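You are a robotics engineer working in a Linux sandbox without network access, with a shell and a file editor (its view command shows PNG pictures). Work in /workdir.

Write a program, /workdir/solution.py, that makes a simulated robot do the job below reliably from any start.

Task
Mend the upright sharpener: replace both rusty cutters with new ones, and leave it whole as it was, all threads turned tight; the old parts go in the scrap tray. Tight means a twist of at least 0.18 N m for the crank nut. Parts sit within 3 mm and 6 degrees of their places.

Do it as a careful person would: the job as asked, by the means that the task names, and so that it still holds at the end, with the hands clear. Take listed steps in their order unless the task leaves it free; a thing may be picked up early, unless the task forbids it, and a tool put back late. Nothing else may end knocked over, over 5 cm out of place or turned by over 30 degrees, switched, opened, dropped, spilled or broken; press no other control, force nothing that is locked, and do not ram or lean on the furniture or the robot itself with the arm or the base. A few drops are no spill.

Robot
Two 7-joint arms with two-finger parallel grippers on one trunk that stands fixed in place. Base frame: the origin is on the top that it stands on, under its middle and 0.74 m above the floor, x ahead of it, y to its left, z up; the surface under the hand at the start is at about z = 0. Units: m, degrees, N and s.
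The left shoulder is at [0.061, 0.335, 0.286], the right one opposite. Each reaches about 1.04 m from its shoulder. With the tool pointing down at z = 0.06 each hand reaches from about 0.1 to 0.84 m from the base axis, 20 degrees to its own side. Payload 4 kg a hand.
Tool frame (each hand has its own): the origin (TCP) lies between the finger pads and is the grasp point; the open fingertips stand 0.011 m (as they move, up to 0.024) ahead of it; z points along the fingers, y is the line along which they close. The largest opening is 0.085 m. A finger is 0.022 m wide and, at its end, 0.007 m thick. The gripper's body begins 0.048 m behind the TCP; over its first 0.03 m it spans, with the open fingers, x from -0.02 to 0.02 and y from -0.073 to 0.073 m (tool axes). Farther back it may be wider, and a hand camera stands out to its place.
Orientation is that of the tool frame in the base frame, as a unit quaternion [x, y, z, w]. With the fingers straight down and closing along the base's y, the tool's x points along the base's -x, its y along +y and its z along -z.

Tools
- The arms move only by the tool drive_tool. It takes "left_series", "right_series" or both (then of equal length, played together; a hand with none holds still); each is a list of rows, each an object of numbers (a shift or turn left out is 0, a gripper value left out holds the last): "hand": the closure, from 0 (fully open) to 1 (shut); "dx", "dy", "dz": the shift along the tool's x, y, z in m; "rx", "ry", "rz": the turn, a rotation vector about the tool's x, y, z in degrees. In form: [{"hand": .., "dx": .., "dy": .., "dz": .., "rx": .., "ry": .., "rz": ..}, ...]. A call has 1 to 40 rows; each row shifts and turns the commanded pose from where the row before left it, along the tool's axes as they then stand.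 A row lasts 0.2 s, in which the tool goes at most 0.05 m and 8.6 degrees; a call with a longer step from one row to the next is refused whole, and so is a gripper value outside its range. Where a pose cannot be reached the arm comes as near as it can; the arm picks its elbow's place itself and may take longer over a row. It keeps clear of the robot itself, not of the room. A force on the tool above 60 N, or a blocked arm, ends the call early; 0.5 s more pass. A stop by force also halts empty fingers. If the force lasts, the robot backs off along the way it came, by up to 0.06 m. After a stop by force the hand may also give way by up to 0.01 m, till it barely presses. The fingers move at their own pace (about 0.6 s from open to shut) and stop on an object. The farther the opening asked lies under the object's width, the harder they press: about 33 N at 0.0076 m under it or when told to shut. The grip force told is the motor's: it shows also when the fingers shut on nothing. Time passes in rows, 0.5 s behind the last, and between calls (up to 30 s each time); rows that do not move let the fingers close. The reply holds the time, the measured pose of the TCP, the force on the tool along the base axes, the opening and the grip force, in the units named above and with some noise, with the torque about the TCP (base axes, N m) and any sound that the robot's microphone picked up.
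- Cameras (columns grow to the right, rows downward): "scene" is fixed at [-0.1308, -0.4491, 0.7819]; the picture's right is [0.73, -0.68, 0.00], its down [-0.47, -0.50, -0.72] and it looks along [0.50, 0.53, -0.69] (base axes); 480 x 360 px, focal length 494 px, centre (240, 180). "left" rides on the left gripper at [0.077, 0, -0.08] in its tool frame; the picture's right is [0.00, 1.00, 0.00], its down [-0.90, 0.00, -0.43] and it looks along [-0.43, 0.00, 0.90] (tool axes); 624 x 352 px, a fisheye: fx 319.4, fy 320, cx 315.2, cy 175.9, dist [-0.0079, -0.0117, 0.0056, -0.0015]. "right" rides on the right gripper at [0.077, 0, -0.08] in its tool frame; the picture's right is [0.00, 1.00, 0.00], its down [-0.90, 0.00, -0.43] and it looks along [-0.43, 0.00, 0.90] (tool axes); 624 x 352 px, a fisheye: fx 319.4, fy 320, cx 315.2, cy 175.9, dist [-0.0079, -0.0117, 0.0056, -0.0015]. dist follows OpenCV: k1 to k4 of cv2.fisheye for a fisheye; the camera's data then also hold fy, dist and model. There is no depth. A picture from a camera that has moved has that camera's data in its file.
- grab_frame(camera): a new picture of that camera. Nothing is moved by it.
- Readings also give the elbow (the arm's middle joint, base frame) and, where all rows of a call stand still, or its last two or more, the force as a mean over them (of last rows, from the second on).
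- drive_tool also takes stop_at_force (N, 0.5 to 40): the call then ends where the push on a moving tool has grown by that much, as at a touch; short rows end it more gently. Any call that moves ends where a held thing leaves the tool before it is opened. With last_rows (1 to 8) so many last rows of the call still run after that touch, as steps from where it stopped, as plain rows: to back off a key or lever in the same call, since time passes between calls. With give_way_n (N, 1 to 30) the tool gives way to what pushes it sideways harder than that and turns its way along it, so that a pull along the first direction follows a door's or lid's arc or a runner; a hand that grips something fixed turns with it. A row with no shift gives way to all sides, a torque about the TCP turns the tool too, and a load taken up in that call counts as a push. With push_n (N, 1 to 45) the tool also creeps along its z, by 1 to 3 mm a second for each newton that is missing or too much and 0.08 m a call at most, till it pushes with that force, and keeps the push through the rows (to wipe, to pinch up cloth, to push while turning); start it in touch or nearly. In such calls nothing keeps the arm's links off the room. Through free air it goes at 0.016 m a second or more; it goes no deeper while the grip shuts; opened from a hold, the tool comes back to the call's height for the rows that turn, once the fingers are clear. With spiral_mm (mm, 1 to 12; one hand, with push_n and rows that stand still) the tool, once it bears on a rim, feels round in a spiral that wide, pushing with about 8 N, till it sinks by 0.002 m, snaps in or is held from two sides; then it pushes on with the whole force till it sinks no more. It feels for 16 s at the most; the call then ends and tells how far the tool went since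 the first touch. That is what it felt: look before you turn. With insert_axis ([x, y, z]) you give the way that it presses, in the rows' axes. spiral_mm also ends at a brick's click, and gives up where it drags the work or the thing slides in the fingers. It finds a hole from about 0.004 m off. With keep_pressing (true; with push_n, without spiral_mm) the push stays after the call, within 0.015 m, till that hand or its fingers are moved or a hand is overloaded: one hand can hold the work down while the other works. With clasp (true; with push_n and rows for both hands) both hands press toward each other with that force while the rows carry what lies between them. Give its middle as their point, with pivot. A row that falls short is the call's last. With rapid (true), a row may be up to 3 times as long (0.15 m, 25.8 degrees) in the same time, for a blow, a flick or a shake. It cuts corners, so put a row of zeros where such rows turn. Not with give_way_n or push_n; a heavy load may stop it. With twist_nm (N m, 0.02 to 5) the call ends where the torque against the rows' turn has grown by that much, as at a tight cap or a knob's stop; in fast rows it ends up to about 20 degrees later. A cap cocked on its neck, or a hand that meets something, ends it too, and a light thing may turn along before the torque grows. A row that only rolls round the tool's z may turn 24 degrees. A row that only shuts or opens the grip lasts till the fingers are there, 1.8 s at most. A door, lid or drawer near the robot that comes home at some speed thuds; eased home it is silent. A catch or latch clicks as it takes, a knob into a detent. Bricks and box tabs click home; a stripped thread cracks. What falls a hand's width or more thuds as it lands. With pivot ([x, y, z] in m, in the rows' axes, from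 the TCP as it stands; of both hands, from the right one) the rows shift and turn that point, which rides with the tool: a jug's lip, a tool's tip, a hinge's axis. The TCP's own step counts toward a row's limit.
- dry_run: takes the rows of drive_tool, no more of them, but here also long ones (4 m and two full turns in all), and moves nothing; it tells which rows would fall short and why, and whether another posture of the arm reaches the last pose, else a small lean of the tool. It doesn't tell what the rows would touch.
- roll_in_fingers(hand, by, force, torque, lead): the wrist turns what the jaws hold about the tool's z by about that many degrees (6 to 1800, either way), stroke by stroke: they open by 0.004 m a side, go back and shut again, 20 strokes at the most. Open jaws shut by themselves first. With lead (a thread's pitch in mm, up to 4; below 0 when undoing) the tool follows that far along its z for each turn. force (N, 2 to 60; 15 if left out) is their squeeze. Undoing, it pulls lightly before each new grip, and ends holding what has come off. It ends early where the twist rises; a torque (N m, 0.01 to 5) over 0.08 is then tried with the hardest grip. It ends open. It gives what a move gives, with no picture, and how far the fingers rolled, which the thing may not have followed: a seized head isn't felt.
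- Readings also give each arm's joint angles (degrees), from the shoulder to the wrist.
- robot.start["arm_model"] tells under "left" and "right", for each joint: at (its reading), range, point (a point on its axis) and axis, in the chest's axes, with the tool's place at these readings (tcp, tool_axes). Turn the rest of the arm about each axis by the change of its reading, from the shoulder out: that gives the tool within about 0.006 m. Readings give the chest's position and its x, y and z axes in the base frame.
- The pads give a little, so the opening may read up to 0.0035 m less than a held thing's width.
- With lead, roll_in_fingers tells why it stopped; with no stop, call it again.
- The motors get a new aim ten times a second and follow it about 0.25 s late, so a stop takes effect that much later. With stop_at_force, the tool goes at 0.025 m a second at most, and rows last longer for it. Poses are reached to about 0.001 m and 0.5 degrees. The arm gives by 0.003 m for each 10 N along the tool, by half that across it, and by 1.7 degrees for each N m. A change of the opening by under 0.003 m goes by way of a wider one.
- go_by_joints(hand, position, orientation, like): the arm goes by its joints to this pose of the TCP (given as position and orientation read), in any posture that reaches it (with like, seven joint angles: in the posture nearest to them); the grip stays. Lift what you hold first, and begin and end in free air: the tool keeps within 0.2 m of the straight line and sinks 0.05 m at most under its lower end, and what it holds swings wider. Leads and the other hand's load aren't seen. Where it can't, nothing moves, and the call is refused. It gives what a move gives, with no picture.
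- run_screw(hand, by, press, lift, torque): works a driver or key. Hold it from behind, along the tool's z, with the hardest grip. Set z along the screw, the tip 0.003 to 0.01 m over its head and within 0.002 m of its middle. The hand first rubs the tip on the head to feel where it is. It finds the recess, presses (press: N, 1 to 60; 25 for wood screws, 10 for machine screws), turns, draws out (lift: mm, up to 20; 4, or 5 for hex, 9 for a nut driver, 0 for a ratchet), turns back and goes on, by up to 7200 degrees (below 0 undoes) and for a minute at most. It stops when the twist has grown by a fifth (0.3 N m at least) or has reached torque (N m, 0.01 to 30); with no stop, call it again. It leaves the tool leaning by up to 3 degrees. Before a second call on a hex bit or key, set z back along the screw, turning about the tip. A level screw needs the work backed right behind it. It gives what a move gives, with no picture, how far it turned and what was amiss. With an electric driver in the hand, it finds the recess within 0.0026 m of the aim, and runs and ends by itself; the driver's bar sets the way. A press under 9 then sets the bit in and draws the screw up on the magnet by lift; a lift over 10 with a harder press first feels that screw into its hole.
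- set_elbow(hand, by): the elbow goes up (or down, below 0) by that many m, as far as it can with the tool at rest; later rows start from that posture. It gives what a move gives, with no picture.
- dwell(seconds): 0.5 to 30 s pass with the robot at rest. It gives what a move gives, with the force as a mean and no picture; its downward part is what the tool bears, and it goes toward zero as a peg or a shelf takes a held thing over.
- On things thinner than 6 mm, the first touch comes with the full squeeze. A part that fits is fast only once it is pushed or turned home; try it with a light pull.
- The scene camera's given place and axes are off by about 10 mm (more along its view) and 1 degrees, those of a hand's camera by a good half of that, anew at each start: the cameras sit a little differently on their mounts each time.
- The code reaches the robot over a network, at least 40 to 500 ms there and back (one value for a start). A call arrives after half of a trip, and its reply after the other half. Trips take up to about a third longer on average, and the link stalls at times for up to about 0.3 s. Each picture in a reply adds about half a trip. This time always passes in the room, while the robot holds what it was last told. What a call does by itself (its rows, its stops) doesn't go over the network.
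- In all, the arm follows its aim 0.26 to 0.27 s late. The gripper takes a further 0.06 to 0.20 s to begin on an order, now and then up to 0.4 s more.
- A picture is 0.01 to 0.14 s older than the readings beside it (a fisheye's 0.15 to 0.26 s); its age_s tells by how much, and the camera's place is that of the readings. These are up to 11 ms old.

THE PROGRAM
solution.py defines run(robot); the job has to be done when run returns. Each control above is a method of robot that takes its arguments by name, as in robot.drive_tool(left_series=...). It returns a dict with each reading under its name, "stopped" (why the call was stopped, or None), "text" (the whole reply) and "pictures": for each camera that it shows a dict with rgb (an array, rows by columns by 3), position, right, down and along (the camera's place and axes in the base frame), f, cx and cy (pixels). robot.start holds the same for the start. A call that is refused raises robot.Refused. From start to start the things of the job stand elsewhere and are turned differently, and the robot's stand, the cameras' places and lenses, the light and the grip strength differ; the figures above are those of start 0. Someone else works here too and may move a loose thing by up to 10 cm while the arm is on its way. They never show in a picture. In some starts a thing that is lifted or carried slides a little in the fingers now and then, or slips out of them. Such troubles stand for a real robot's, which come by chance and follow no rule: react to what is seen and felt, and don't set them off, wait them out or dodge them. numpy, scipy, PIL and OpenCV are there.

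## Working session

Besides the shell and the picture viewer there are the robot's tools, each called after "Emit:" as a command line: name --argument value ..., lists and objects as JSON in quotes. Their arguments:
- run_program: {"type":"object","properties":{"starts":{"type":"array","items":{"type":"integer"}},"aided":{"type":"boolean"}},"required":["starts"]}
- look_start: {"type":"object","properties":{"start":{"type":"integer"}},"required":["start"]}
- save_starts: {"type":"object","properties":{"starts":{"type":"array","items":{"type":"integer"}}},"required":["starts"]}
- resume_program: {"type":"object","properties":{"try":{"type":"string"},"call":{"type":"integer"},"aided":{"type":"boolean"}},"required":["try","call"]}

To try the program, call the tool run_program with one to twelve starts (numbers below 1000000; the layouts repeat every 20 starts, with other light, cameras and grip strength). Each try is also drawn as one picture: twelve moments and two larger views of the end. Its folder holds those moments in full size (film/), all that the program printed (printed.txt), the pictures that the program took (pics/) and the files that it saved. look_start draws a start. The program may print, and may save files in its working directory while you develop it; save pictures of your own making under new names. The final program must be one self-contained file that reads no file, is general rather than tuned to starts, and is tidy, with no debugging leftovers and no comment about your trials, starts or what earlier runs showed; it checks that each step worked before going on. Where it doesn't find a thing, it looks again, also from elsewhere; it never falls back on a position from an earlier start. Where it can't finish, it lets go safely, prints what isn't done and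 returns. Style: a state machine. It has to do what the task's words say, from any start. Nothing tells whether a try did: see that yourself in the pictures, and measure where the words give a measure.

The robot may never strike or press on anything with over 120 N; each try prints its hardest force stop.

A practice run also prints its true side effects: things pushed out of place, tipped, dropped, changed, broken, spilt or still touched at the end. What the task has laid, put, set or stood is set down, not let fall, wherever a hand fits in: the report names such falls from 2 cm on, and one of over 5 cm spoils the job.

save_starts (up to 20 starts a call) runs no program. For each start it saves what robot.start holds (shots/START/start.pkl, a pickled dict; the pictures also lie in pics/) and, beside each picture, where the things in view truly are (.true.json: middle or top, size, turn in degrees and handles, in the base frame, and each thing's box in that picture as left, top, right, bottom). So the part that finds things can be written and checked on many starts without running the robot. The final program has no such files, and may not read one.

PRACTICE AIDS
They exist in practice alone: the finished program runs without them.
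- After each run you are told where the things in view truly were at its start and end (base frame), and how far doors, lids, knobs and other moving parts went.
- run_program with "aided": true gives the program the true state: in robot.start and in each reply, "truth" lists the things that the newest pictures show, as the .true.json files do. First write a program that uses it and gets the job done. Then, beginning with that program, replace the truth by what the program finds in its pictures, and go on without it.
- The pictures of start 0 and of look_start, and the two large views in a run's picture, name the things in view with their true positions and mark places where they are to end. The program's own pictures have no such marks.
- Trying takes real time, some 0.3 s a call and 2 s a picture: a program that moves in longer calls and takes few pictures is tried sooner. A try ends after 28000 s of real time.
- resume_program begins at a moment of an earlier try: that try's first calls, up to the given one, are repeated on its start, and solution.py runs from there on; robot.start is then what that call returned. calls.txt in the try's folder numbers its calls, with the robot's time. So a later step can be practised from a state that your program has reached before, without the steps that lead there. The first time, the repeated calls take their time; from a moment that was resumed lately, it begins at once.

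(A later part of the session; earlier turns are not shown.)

View /workdir/runs/040_start325/film.png

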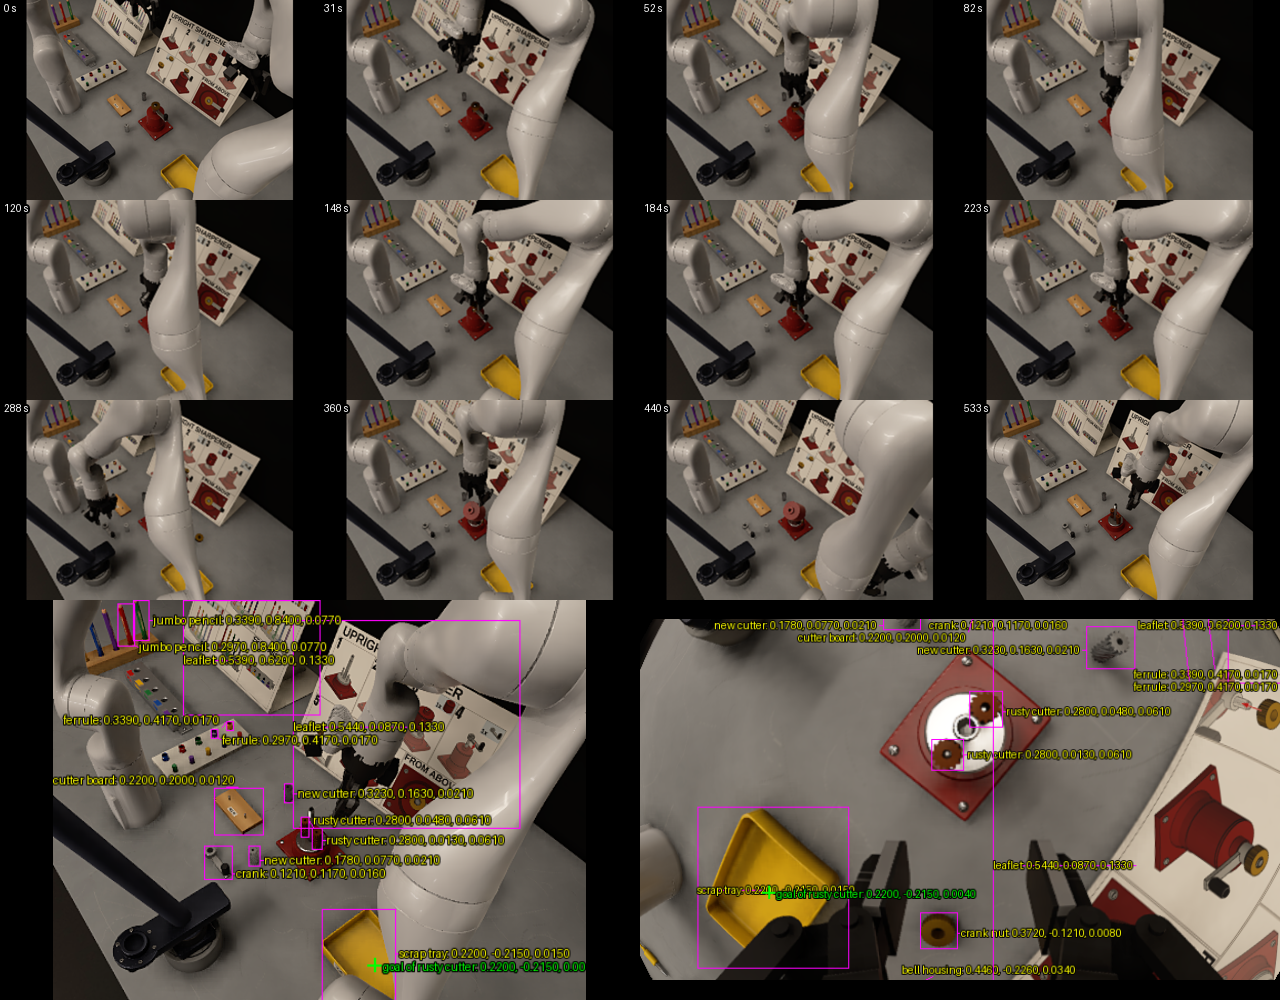

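Emit:
run_program --starts '[334,335,336,337,338,339,340,341,342,343]'

```text
start 334: the program ran to its end; ended at 1213 s after 565 calls; force stops 0; side effects: none; picture: runs/041_start334/film.png
truly, at the start (base frame, m): new cutter middle [0.296, 0.061, 0.009], turned -175.0 degrees; new cutter middle [0.356, 0.18, 0.021], turned -165.0 degrees; bell housing middle [0.33, -0.02, 0.068], turned -90.0 degrees; crank middle [0.33, -0.047, 0.118], turned -90.0 degrees; crank nut middle [0.33, -0.02, 0.123], turned -90.0 degrees; scrap tray top [0.27, -0.265, 0.004], turned -90.0 degrees; leaflet middle [0.566, 0.018, 0.133], turned -73.0 degrees; eraser plug middle [0.389, 0.323, 0.019], turned -90.0 degrees; cutter board middle [0.27, 0.15, 0.012], turned -90.0 degrees; eraser plug middle [0.347, 0.323, 0.019], turned -90.0 degrees; eraser plug middle [0.305, 0.323, 0.019], turned -90.0 degrees; ferrule middle [0.389, 0.367, 0.017], turned -90.0 degrees; ferrule middle [0.347, 0.367, 0.017], turned -90.0 degrees; eraser plug middle [0.263, 0.323, 0.019], turned -90.0 degrees; tip board middle [0.305, 0.345, 0.006], turned -90.0 degrees; ferrule middle [0.305, 0.367, 0.017], turned -90.0 degrees
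truly, at the end (base frame, m): new cutter middle [0.33, -0.003, 0.061], turned -40.0 degrees; new cutter middle [0.33, -0.037, 0.061], turned 103.0 degrees; bell housing middle [0.33, -0.02, 0.068], turned -91.0 degrees; crank middle [0.329, -0.047, 0.117], turned -93.0 degrees; crank nut middle [0.33, -0.02, 0.123], turned 63.0 degrees; rusty cutter middle [0.295, -0.231, 0.025], turned -180.0 degrees; rusty cutter middle [0.294, -0.294, 0.025], turned -30.0 degrees; scrap tray top [0.27, -0.265, 0.004], turned -90.0 degrees; scrap tray middle [0.27, -0.265, 0.015], turned -90.0 degrees; leaflet middle [0.589, 0.57, 0.133], turned -90.0 degrees; jumbo pencil middle [0.389, 0.79, 0.077], turned -40.0 degrees; jumbo pencil middle [0.347, 0.79, 0.077], turned -90.0 degrees; jumbo pencil middle [0.305, 0.79, 0.077], turned 10.0 degrees; jumbo pencil middle [0.263, 0.79, 0.077], turned -15.0 degrees; ferrule middle [0.389, 0.367, 0.017], turned -90.0 degrees; ferrule middle [0.347, 0.367, 0.017], turned -90.0 degrees
Trouble while fitting the new cutters: the hand did not get through (stopped in row 2 (right hand): the force on the tool changed by as much as was asked; the commanded pose now lies on the row's line, as far along as the tool got)
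Trouble while fitting the crank: the crank is not seen where it was
The sharpener is mended.

start 335: the program ran to its end; ended at 961 s after 394 calls; force stops 0; side effects: none; picture: runs/041_start335/film.png
truly, at the start (base frame, m): new cutter middle [0.258, 0.182, 0.033], turned 21.0 degrees; new cutter middle [0.331, 0.19, 0.021], turned -121.0 degrees; bell housing middle [0.33, -0.02, 0.068], turned -90.0 degrees; crank middle [0.33, -0.047, 0.118], turned -90.0 degrees; crank nut middle [0.33, -0.02, 0.123], turned -90.0 degrees; scrap tray top [0.27, -0.265, 0.004], turned -90.0 degrees; leaflet middle [0.598, -0.037, 0.133], turned -82.0 degrees; eraser plug middle [0.389, 0.323, 0.019], turned -90.0 degrees; eraser plug middle [0.347, 0.323, 0.019], turned -90.0 degrees; cutter board middle [0.24, 0.188, 0.012], turned -116.0 degrees; eraser plug middle [0.305, 0.323, 0.019], turned -90.0 degrees; ferrule middle [0.389, 0.367, 0.017], turned -90.0 degrees; ferrule middle [0.347, 0.367, 0.017], turned -90.0 degrees; scrap tray middle [0.27, -0.265, 0.015], turned -90.0 degrees; eraser plug middle [0.263, 0.323, 0.019], turned -90.0 degrees; tip board middle [0.305, 0.345, 0.006], turned -90.0 degrees
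truly, at the end (base frame, m): new cutter middle [0.33, -0.003, 0.061], turned -54.0 degrees; new cutter middle [0.33, -0.037, 0.061], turned 164.0 degrees; bell housing middle [0.33, -0.02, 0.068], turned -91.0 degrees; crank middle [0.329, -0.047, 0.117], turned -92.0 degrees; crank nut middle [0.33, -0.02, 0.123], turned 52.0 degrees; rusty cutter middle [0.246, -0.238, 0.025], turned -180.0 degrees; rusty cutter middle [0.295, -0.294, 0.025], turned -44.0 degrees; scrap tray top [0.27, -0.265, 0.004], turned -90.0 degrees; scrap tray middle [0.27, -0.265, 0.015], turned -90.0 degrees; leaflet middle [0.589, 0.57, 0.133], turned -90.0 degrees; jumbo pencil middle [0.389, 0.79, 0.077], turned -40.0 degrees; jumbo pencil middle [0.347, 0.79, 0.077], turned -90.0 degrees; jumbo pencil middle [0.305, 0.79, 0.077], turned 10.0 degrees; leaflet middle [0.598, -0.037, 0.133], turned -82.0 degrees; ferrule middle [0.389, 0.367, 0.017], turned -90.0 degrees; ferrule middle [0.347, 0.367, 0.017], turned -90.0 degrees
The sharpener is mended.

start 336: the program ran to its end; ended at 1012 s after 477 calls; force stops 0; side effects: none; picture: runs/041_start336/film.png
truly, at the start (base frame, m): new cutter middle [0.248, -0.038, 0.021], turned -84.0 degrees; new cutter middle [0.274, 0.134, 0.021], turned -17.0 degrees; bell housing middle [0.28, -0.12, 0.068], turned -90.0 degrees; crank middle [0.28, -0.147, 0.118], turned -90.0 degrees; crank nut middle [0.28, -0.12, 0.123], turned -90.0 degrees; scrap tray top [0.22, -0.365, 0.004], turned -90.0 degrees; leaflet middle [0.523, -0.058, 0.133], turned -96.0 degrees; scrap tray middle [0.22, -0.365, 0.015], turned -90.0 degrees; cutter board middle [0.22, 0.05, 0.012], turned -90.0 degrees
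truly, at the end (base frame, m): new cutter middle [0.28, -0.138, 0.061], turned -145.0 degrees; new cutter middle [0.28, -0.103, 0.061], turned -92.0 degrees; bell housing middle [0.28, -0.12, 0.068], turned -90.0 degrees; crank middle [0.28, -0.147, 0.117], turned -91.0 degrees; crank nut middle [0.28, -0.12, 0.123], turned 4.0 degrees; rusty cutter middle [0.246, -0.346, 0.025], turned -180.0 degrees; rusty cutter middle [0.245, -0.41, 0.025], turned -30.0 degrees; scrap tray top [0.22, -0.365, 0.004], turned -90.0 degrees; scrap tray middle [0.22, -0.365, 0.015], turned -90.0 degrees; jumbo pencil middle [0.339, 0.69, 0.077], turned -40.0 degrees; jumbo pencil middle [0.297, 0.69, 0.077], turned -90.0 degrees; leaflet middle [0.539, 0.47, 0.133], turned -90.0 degrees; leaflet middle [0.523, -0.058, 0.133], turned -96.0 degrees; jumbo pencil middle [0.255, 0.69, 0.077], turned 10.0 degrees; jumbo pencil block middle [0.255, 0.69, 0.016], turned -90.0 degrees; cutter board middle [0.22, 0.05, 0.012], turned -90.0 degrees
Trouble while fitting and tightening the crank nut: the crank nut is not seen where it was
The sharpener is mended.

start 337: the program ran to its end; ended at 1433 s after 582 calls; force stops 0; side effects: none; picture: runs/041_start337/film.png
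truly, at the start (base frame, m): new cutter middle [0.266, 0.025, 0.009], turned -74.0 degrees; new cutter middle [0.341, 0.03, 0.021], turned 120.0 degrees; bell housing middle [0.33, -0.17, 0.068], turned -90.0 degrees; crank middle [0.33, -0.197, 0.118], turned -90.0 degrees; crank nut middle [0.33, -0.17, 0.123], turned -90.0 degrees; scrap tray top [0.218, -0.184, 0.004], turned -95.0 degrees; leaflet middle [0.551, -0.298, 0.133], turned -98.0 degrees; eraser plug middle [0.389, 0.173, 0.019], turned -90.0 degrees; eraser plug middle [0.347, 0.173, 0.019], turned -90.0 degrees; ferrule middle [0.389, 0.217, 0.017], turned -90.0 degrees; eraser plug middle [0.305, 0.173, 0.019], turned -90.0 degrees; ferrule middle [0.347, 0.217, 0.017], turned -90.0 degrees
truly, at the end (base frame, m): new cutter middle [0.33, -0.152, 0.061], turned -106.0 degrees; new cutter middle [0.33, -0.188, 0.061], turned 20.0 degrees; bell housing middle [0.33, -0.17, 0.068], turned -91.0 degrees; crank middle [0.329, -0.197, 0.117], turned -92.0 degrees; crank nut middle [0.33, -0.17, 0.123], turned 91.0 degrees; rusty cutter middle [0.231, -0.14, 0.025], turned -151.0 degrees; rusty cutter middle [0.195, -0.173, 0.025], turned 45.0 degrees; scrap tray top [0.218, -0.184, 0.004], turned -95.0 degrees; scrap tray middle [0.218, -0.184, 0.015], turned -95.0 degrees; leaflet middle [0.551, -0.298, 0.133], turned -98.0 degrees; jumbo pencil middle [0.389, 0.64, 0.077], turned -40.0 degrees; jumbo pencil middle [0.347, 0.64, 0.077], turned -90.0 degrees; jumbo pencil middle [0.305, 0.64, 0.077], turned 10.0 degrees; jumbo pencil middle [0.263, 0.64, 0.077], turned -15.0 degrees; jumbo pencil middle [0.221, 0.64, 0.077], turned -65.0 degrees; jumbo pencil block middle [0.305, 0.64, 0.016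], turned -90.0 degrees
Trouble while fitting the new cutters: the hand did not get through (stopped in row 2 (right hand): the force on the tool changed by as much as was asked; the commanded pose now lies on the row's line, as far along as the tool got)
The sharpener is mended.

start 338: the program ran to its end; ended at 1026 s after 467 calls; force stops 0; side effects: none; picture: runs/041_start338/film.png
truly, at the start (base frame, m): new cutter middle [0.315, 0.008, 0.021], turned -28.0 degrees; new cutter middle [0.184, -0.055, 0.021], turned -13.0 degrees; bell housing middle [0.28, -0.12, 0.068], turned -90.0 degrees; crank middle [0.28, -0.147, 0.118], turned -90.0 degrees; crank nut middle [0.28, -0.12, 0.123], turned -90.0 degrees; scrap tray top [0.22, -0.365, 0.004], turned -90.0 degrees; leaflet middle [0.497, -0.165, 0.133], turned -81.0 degrees; scrap tray middle [0.22, -0.365, 0.015], turned -90.0 degrees
truly, at the end (base frame, m): new cutter middle [0.28, -0.138, 0.061], turned -91.0 degrees; new cutter middle [0.28, -0.103, 0.061], turned -89.0 degrees; bell housing middle [0.28, -0.12, 0.068], turned -91.0 degrees; crank middle [0.279, -0.147, 0.117], turned -92.0 degrees; crank nut middle [0.28, -0.12, 0.123], turned 72.0 degrees; rusty cutter middle [0.244, -0.346, 0.025], turned 179.0 degrees; rusty cutter middle [0.244, -0.411, 0.025], turned -30.0 degrees; scrap tray top [0.22, -0.365, 0.004], turned -90.0 degrees; leaflet middle [0.497, -0.165, 0.133], turned -81.0 degrees; scrap tray middle [0.22, -0.365, 0.015], turned -90.0 degrees; jumbo pencil middle [0.339, 0.69, 0.077], turned -40.0 degrees; jumbo pencil middle [0.297, 0.69, 0.077], turned -90.0 degrees; leaflet middle [0.539, 0.47, 0.133], turned -90.0 degrees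; jumbo pencil middle [0.255, 0.69, 0.077], turned 10.0 degrees; jumbo pencil block middle [0.255, 0.69, 0.016], turned -90.0 degrees; cutter board middle [0.22, 0.05, 0.012], turned -90.0 degrees
Trouble while fitting and tightening the crank nut: the crank nut slipped from the fingers
The sharpener is mended.

start 339: the program ran to its end; ended at 875 s after 398 calls; force stops 0; side effects: none; picture: runs/041_start339/film.png
truly, at the start (base frame, m): new cutter middle [0.175, 0.223, 0.021], turned 38.0 degrees; new cutter middle [0.411, 0.134, 0.021], turned 54.0 degrees; bell housing middle [0.33, 0.03, 0.068], turned -90.0 degrees; crank middle [0.33, 0.003, 0.118], turned -90.0 degrees; crank nut middle [0.33, 0.03, 0.123], turned -90.0 degrees; scrap tray top [0.27, -0.215, 0.004], turned -90.0 degrees; leaflet middle [0.594, -0.026, 0.133], turned -84.0 degrees; scrap tray middle [0.27, -0.215, 0.015], turned -90.0 degrees; cutter board middle [0.27, 0.2, 0.012], turned -90.0 degrees; eraser plug middle [0.389, 0.373, 0.019], turned -90.0 degrees; eraser plug middle [0.347, 0.373, 0.019], turned -90.0 degrees; eraser plug middle [0.305, 0.373, 0.019], turned -90.0 degrees; ferrule middle [0.389, 0.417, 0.017], turned -90.0 degrees; eraser plug middle [0.263, 0.373, 0.019], turned -90.0 degrees; ferrule middle [0.347, 0.417, 0.017], turned -90.0 degrees; tip board middle [0.305, 0.395, 0.006], turned -90.0 degrees
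truly, at the end (base frame, m): new cutter middle [0.33, 0.048, 0.061], turned 53.0 degrees; new cutter middle [0.33, 0.013, 0.061], turned -7.0 degrees; bell housing middle [0.33, 0.03, 0.068], turned -90.0 degrees; crank middle [0.33, 0.003, 0.117], turned -90.0 degrees; crank nut middle [0.33, 0.03, 0.123], turned 62.0 degrees; rusty cutter middle [0.293, -0.259, 0.025], turned -180.0 degrees; rusty cutter middle [0.294, -0.189, 0.025], turned -44.0 degrees; scrap tray top [0.27, -0.215, 0.004], turned -90.0 degrees; scrap tray middle [0.27, -0.215, 0.015], turned -90.0 degrees; leaflet middle [0.589, 0.62, 0.133], turned -90.0 degrees; ferrule middle [0.389, 0.417, 0.017], turned -90.0 degrees; ferrule middle [0.347, 0.417, 0.017], turned -90.0 degrees; jumbo pencil middle [0.389, 0.84, 0.077], turned -40.0 degrees; jumbo pencil middle [0.347, 0.84, 0.077], turned -90.0 degrees; ferrule middle [0.305, 0.417, 0.017], turned -90.0 degrees; leaflet middle [0.594, -0.026, 0.133], turned -84.0 degrees
The sharpener is mended.

start 340: the program ran to its end; ended at 866 s after 396 calls; force stops 0; side effects: none; picture: runs/041_start340/film.png
truly, at the start (base frame, m): new cutter middle [0.25, 0.054, 0.021], turned -86.0 degrees; new cutter middle [0.227, -0.038, 0.021], turned 19.0 degrees; bell housing middle [0.33, -0.02, 0.068], turned -90.0 degrees; crank middle [0.33, -0.047, 0.118], turned -90.0 degrees; crank nut middle [0.33, -0.02, 0.123], turned -90.0 degrees; scrap tray top [0.304, -0.144, 0.004], turned -10.0 degrees; leaflet middle [0.591, 0.002, 0.133], turned -92.0 degrees; eraser plug middle [0.389, 0.323, 0.019], turned -90.0 degrees; cutter board middle [0.27, 0.15, 0.012], turned -90.0 degrees; eraser plug middle [0.347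, 0.323, 0.019], turned -90.0 degrees; eraser plug middle [0.305, 0.323, 0.019], turned -90.0 degrees; ferrule middle [0.389, 0.367, 0.017], turned -90.0 degrees; ferrule middle [0.347, 0.367, 0.017], turned -90.0 degrees; eraser plug middle [0.263, 0.323, 0.019], turned -90.0 degrees; tip board middle [0.305, 0.345, 0.006], turned -90.0 degrees; ferrule middle [0.305, 0.367, 0.017], turned -90.0 degrees
truly, at the end (base frame, m): new cutter middle [0.33, -0.003, 0.061], turned -162.0 degrees; new cutter middle [0.33, -0.038, 0.061], turned -41.0 degrees; bell housing middle [0.33, -0.02, 0.068], turned -90.0 degrees; crank middle [0.33, -0.047, 0.118], turned -90.0 degrees; crank nut middle [0.33, -0.02, 0.123], turned 64.0 degrees; rusty cutter middle [0.305, -0.159, 0.025], turned 180.0 degrees; rusty cutter middle [0.353, -0.126, 0.025], turned -74.0 degrees; scrap tray top [0.304, -0.144, 0.004], turned -10.0 degrees; scrap tray middle [0.304, -0.144, 0.015], turned -10.0 degrees; leaflet middle [0.589, 0.57, 0.133], turned -90.0 degrees; jumbo pencil middle [0.389, 0.79, 0.077], turned -40.0 degrees; jumbo pencil middle [0.347, 0.79, 0.077], turned -90.0 degrees; jumbo pencil middle [0.305, 0.79, 0.077], turned 10.0 degrees; ferrule middle [0.389, 0.367, 0.017], turned -90.0 degrees; ferrule middle [0.347, 0.367, 0.017], turned -90.0 degrees; leaflet middle [0.591, 0.002, 0.133], turned -92.0 degrees
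The sharpener is mended.

start 341: the program ran to its end; ended at 1003 s after 430 calls; force stops 0; side effects: none; picture: runs/041_start341/film.png
truly, at the start (base frame, m): new cutter middle [0.352, -0.139, 0.021], turned 73.0 degrees; new cutter middle [0.345, 0.172, 0.009], turned 86.0 degrees; bell housing middle [0.33, -0.02, 0.068], turned -90.0 degrees; crank middle [0.33, -0.047, 0.118], turned -90.0 degrees; crank nut middle [0.33, -0.02, 0.123], turned -90.0 degrees; scrap tray top [0.27, -0.265, 0.004], turned -90.0 degrees; scrap tray middle [0.27, -0.265, 0.015], turned -90.0 degrees; leaflet middle [0.555, -0.055, 0.133], turned -95.0 degrees; cutter board middle [0.393, 0.173, 0.012], turned -80.0 degrees; eraser plug middle [0.347, 0.323, 0.019], turned -90.0 degrees; eraser plug middle [0.389, 0.323, 0.019], turned -90.0 degrees; eraser plug middle [0.305, 0.323, 0.019], turned -90.0 degrees; eraser plug middle [0.263, 0.323, 0.019], turned -90.0 degrees; eraser plug middle [0.221, 0.323, 0.019], turned -90.0 degrees; tip board middle [0.305, 0.345, 0.006], turned -90.0 degrees; ferrule middle [0.347, 0.367, 0.017], turned -90.0 degrees
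truly, at the end (base frame, m): new cutter middle [0.33, -0.038, 0.061], turned 22.0 degrees; new cutter middle [0.33, -0.002, 0.061], turned 145.0 degrees; bell housing middle [0.33, -0.02, 0.068], turned -91.0 degrees; crank middle [0.329, -0.047, 0.117], turned -92.0 degrees; crank nut middle [0.33, -0.02, 0.123], turned 64.0 degrees; rusty cutter middle [0.263, -0.238, 0.025], turned 180.0 degrees; rusty cutter middle [0.294, -0.302, 0.025], turned -30.0 degrees; scrap tray top [0.27, -0.265, 0.004], turned -90.0 degrees; scrap tray middle [0.27, -0.265, 0.015], turned -90.0 degrees; leaflet middle [0.589, 0.57, 0.133], turned -90.0 degrees; leaflet middle [0.555, -0.055, 0.133], turned -95.0 degrees; jumbo pencil middle [0.389, 0.79, 0.077], turned -40.0 degrees; jumbo pencil middle [0.347, 0.79, 0.077], turned -90.0 degrees; jumbo pencil middle [0.305, 0.79, 0.077], turned 10.0 degrees; jumbo pencil middle [0.263, 0.79, 0.077], turned -15.0 degrees; jumbo pencil middle [0.221, 0.79, 0.077], turned -65.0 degrees
The sharpener is mended.

start 342: the program ran to its end; ended at 979 s after 442 calls; force stops 0; side effects: none; picture: runs/041_start342/film.png
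truly, at the start (base frame, m): new cutter middle [0.183, 0.246, 0.021], turned 118.0 degrees; new cutter middle [0.354, -0.048, 0.009], turned 4.0 degrees; bell housing middle [0.33, 0.03, 0.068], turned -90.0 degrees; crank middle [0.33, 0.003, 0.118], turned -90.0 degrees; crank nut middle [0.33, 0.03, 0.123], turned -90.0 degrees; scrap tray top [0.27, -0.215, 0.004], turned -90.0 degrees; leaflet middle [0.578, 0.084, 0.133], turned -79.0 degrees; eraser plug middle [0.389, 0.373, 0.019], turned -90.0 degrees; eraser plug middle [0.347, 0.373, 0.019], turned -90.0 degrees; ferrule middle [0.389, 0.417, 0.017], turned -90.0 degrees; scrap tray middle [0.27, -0.215, 0.015], turned -90.0 degrees; eraser plug middle [0.305, 0.373, 0.019], turned -90.0 degrees; ferrule middle [0.347, 0.417, 0.017], turned -90.0 degrees; cutter board middle [0.27, 0.2, 0.012], turned -90.0 degrees; ferrule middle [0.305, 0.417, 0.017], turned -90.0 degrees; tip board middle [0.305, 0.395, 0.006], turned -90.0 degrees
truly, at the end (base frame, m): new cutter middle [0.33, 0.012, 0.061], turned 123.0 degrees; new cutter middle [0.33, 0.048, 0.061], turned 7.0 degrees; bell housing middle [0.33, 0.03, 0.068], turned -90.0 degrees; crank middle [0.33, 0.003, 0.117], turned -91.0 degrees; crank nut middle [0.33, 0.03, 0.123], turned 59.0 degrees; rusty cutter middle [0.257, -0.259, 0.025], turned 180.0 degrees; rusty cutter middle [0.295, -0.204, 0.025], turned -45.0 degrees; scrap tray top [0.27, -0.215, 0.004], turned -90.0 degrees; scrap tray middle [0.27, -0.215, 0.015], turned -90.0 degrees; leaflet middle [0.589, 0.62, 0.133], turned -90.0 degrees; ferrule middle [0.389, 0.417, 0.017], turned -90.0 degrees; ferrule middle [0.347, 0.417, 0.017], turned -90.0 degrees; jumbo pencil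 middle [0.389, 0.84, 0.077], turned -40.0 degrees; jumbo pencil middle [0.347, 0.84, 0.077], turned -90.0 degrees; ferrule middle [0.305, 0.417, 0.017], turned -90.0 degrees; jumbo pencil middle [0.305, 0.84, 0.077], turned 10.0 degrees
The sharpener is mended.

start 343: the program ran to its end; ended at 1100 s after 486 calls; force stops 0; side effects: none; picture: runs/041_start343/film.png
truly, at the start (base frame, m): new cutter middle [0.306, 0.215, 0.021], turned -146.0 degrees; new cutter middle [0.236, 0.189, 0.021], turned -109.0 degrees; bell housing middle [0.33, -0.07, 0.068], turned -90.0 degrees; crank middle [0.33, -0.097, 0.118], turned -90.0 degrees; crank nut middle [0.33, -0.07, 0.123], turned -90.0 degrees; scrap tray top [0.27, -0.315, 0.004], turned -90.0 degrees; cutter board middle [0.27, 0.1, 0.012], turned -90.0 degrees; scrap tray middle [0.27, -0.315, 0.015], turned -90.0 degrees; eraser plug middle [0.347, 0.273, 0.019], turned -90.0 degrees; eraser plug middle [0.389, 0.273, 0.019], turned -90.0 degrees; leaflet middle [0.606, -0.006, 0.133], turned -90.0 degrees; eraser plug middle [0.305, 0.273, 0.019], turned -90.0 degrees; eraser plug middle [0.263, 0.273, 0.019], turned -90.0 degrees; ferrule middle [0.347, 0.317, 0.017], turned -90.0 degrees; ferrule middle [0.389, 0.317, 0.017], turned -90.0 degrees; eraser plug middle [0.221, 0.273, 0.019], turned -90.0 degrees
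truly, at the end (base frame, m): new cutter middle [0.33, -0.052, 0.061], turned 19.0 degrees; new cutter middle [0.33, -0.087, 0.061], turned -168.0 degrees; bell housing middle [0.33, -0.07, 0.068], turned -91.0 degrees; crank middle [0.331, -0.097, 0.117], turned -89.0 degrees; crank nut middle [0.33, -0.07, 0.123], turned 81.0 degrees; rusty cutter middle [0.294, -0.296, 0.025], turned 180.0 degrees; rusty cutter middle [0.294, -0.358, 0.025], turned -45.0 degrees; scrap tray top [0.27, -0.315, 0.004], turned -90.0 degrees; scrap tray middle [0.27, -0.315, 0.015], turned -90.0 degrees; jumbo pencil middle [0.389, 0.74, 0.077], turned -40.0 degrees; jumbo pencil middle [0.347, 0.74, 0.077], turned -90.0 degrees; leaflet middle [0.589, 0.52, 0.133], turned -90.0 degrees; jumbo pencil middle [0.305, 0.74, 0.077], turned 10.0 degrees; jumbo pencil middle [0.263, 0.74, 0.077], turned -15.0 degrees; jumbo pencil middle [0.221, 0.74, 0.077], turned -65.0 degrees; jumbo pencil block middle [0.305, 0.74, 0.016], turned -90.0 degrees
Trouble while fitting the crank: the crank slipped from the fingers
The sharpener is mended.
```

```bash
cd /workdir && cmp solution.py dev/old/final_5.py && echo same && python3 -m py_compile solution.py && echo compiles && wc -l solution.py && grep -nE "open\(|np\.load|pickle|imread|imwrite|truth|\.save\(" solution.py; ls -d runs/041*; for d in runs/041_start*; do echo "== $d"; tail -n 6 $d/printed.txt; done
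```

```text
same
compiles
1860 solution.py
runs/041_start334
runs/041_start335
runs/041_start336
runs/041_start337
runs/041_start338
runs/041_start339
runs/041_start340
runs/041_start341
runs/041_start342
runs/041_start343
== runs/041_start334
Trouble while fitting the new cutters: the hand did not get through (stopped in row 2 (right hand): the force on the tool changed by as much as was asked; the commanded pose now lies on the row's line, as far along as the tool got)
Trouble while fitting the crank: the crank is not seen where it was
The sharpener is mended.
== runs/041_start335
The sharpener is mended.
== runs/041_start336
Trouble while fitting and tightening the crank nut: the crank nut is not seen where it was
The sharpener is mended.
== runs/041_start337
Trouble while fitting the new cutters: the hand did not get through (stopped in row 2 (right hand): the force on the tool changed by as much as was asked; the commanded pose now lies on the row's line, as far along as the tool got)
The sharpener is mended.
== runs/041_start338
Trouble while fitting and tightening the crank nut: the crank nut slipped from the fingers
The sharpener is mended.
== runs/041_start339
The sharpener is mended.
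== runs/041_start340
The sharpener is mended.
== runs/041_start341
The sharpener is mended.
== runs/041_start342
The sharpener is mended.
== runs/041_start343
Trouble while fitting the crank: the crank slipped from the fingers
The sharpener is mended.
```

```bash
cd /workdir && ls runs/041_start338 runs/041_start343 | head -40; sed -n 1,60p solution.py
```

```text
runs/041_start338:
calls.txt
film
film.png
pics
printed.txt
solution.py

runs/041_start343:
calls.txt
film
film.png
pics
printed.txt
solution.py
"""Mend the upright sharpener: take it apart, swap its two cutters, and put it together again.

The right hand does the work and its camera all the looking; the left arm only keeps out of the way.
Lengths are in metres and angles in degrees, in the base frame, unless a name says otherwise.
"""
import copy
import itertools
import math
from contextlib import contextmanager, suppress
from dataclasses import dataclass, replace
from enum import Enum
from functools import cached_property, partial

import cv2
import numpy as np
from scipy.optimize import least_squares
from scipy.spatial.transform import Rotation


# ---------------------------------------------------------------- geometry

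UP = np.array([0.0, 0.0, 1.0])
TOOL_DOWN = np.diag([-1.0, 1.0, -1.0])


def turn(axis, degrees):
    return Rotation.from_euler(axis, degrees, degrees=True).as_matrix()


def tool_axes(yaw, pitch=0.0):
    """Fingers down, the camera behind the heading `yaw`; `pitch` leans the wrist toward that heading."""
    return turn("z", yaw) @ TOOL_DOWN @ turn("y", pitch)


def yaw_and_pitch(axes):
    return bearing(axes[:, 1]) - 90, math.degrees(math.asin(axes[2, 0]))


def heading(yaw):
    return np.array([math.cos(math.radians(yaw)), math.sin(math.radians(yaw)), 0.0])


def bearing(v):
    return math.degrees(math.atan2(v[1], v[0]))


def wrap(angle, period=360.0):
    return (angle + period / 2) % period - period / 2


def unit(v):
    return v / (np.linalg.norm(v, axis=-1, keepdims=True) + 1e-12)


def at_height(p, z):
    return np.array([p[0], p[1], z], float)


def flat_distance(a, b):
    return float(np.hypot(a[0] - b[0], a[1] - b[1]))
```

View /workdir/runs/041_start338/film.png

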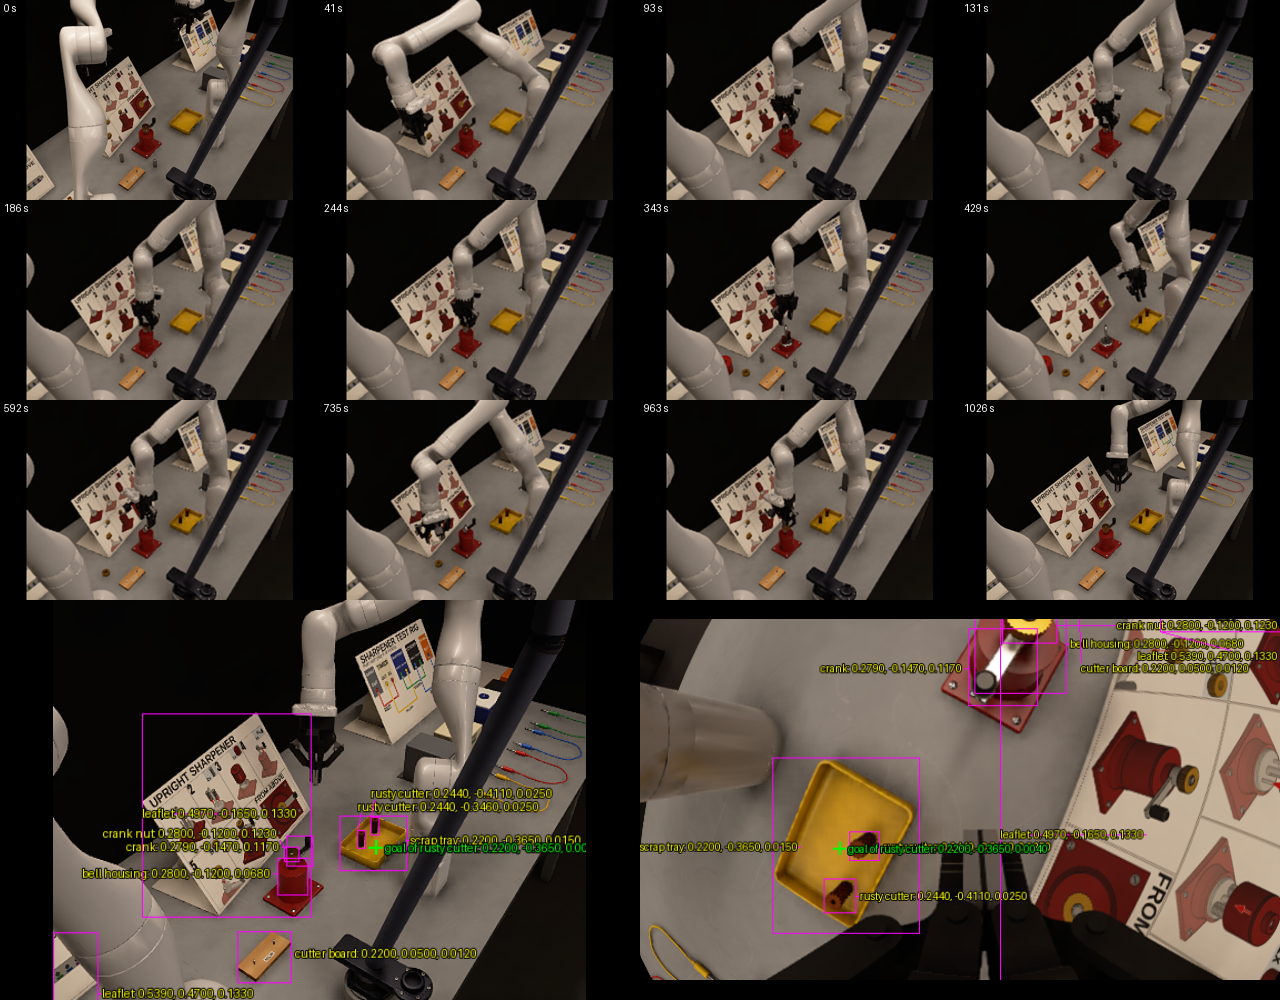

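View /workdir/runs/041_start343/film.png

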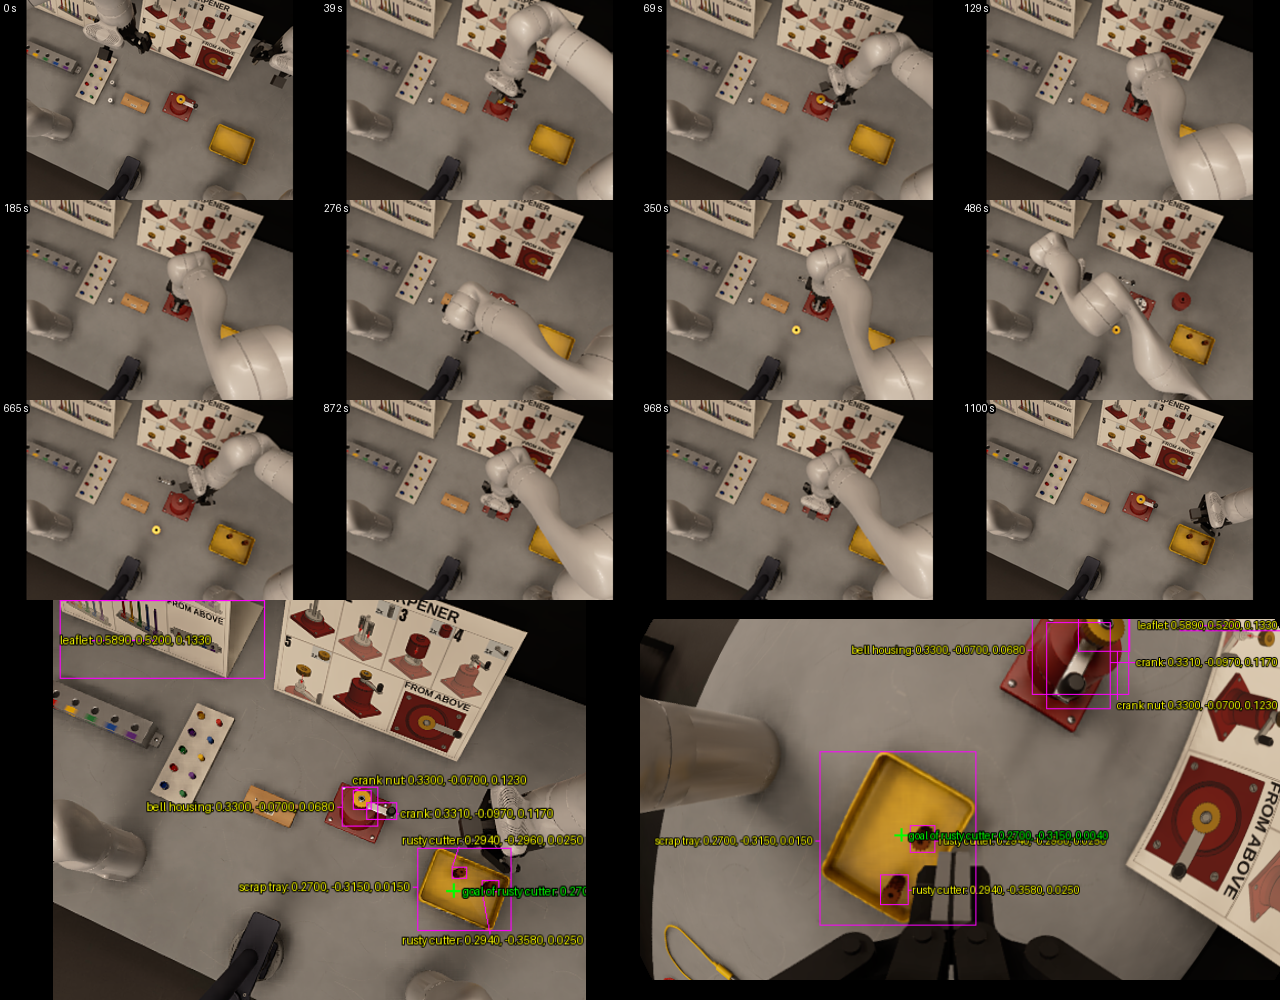

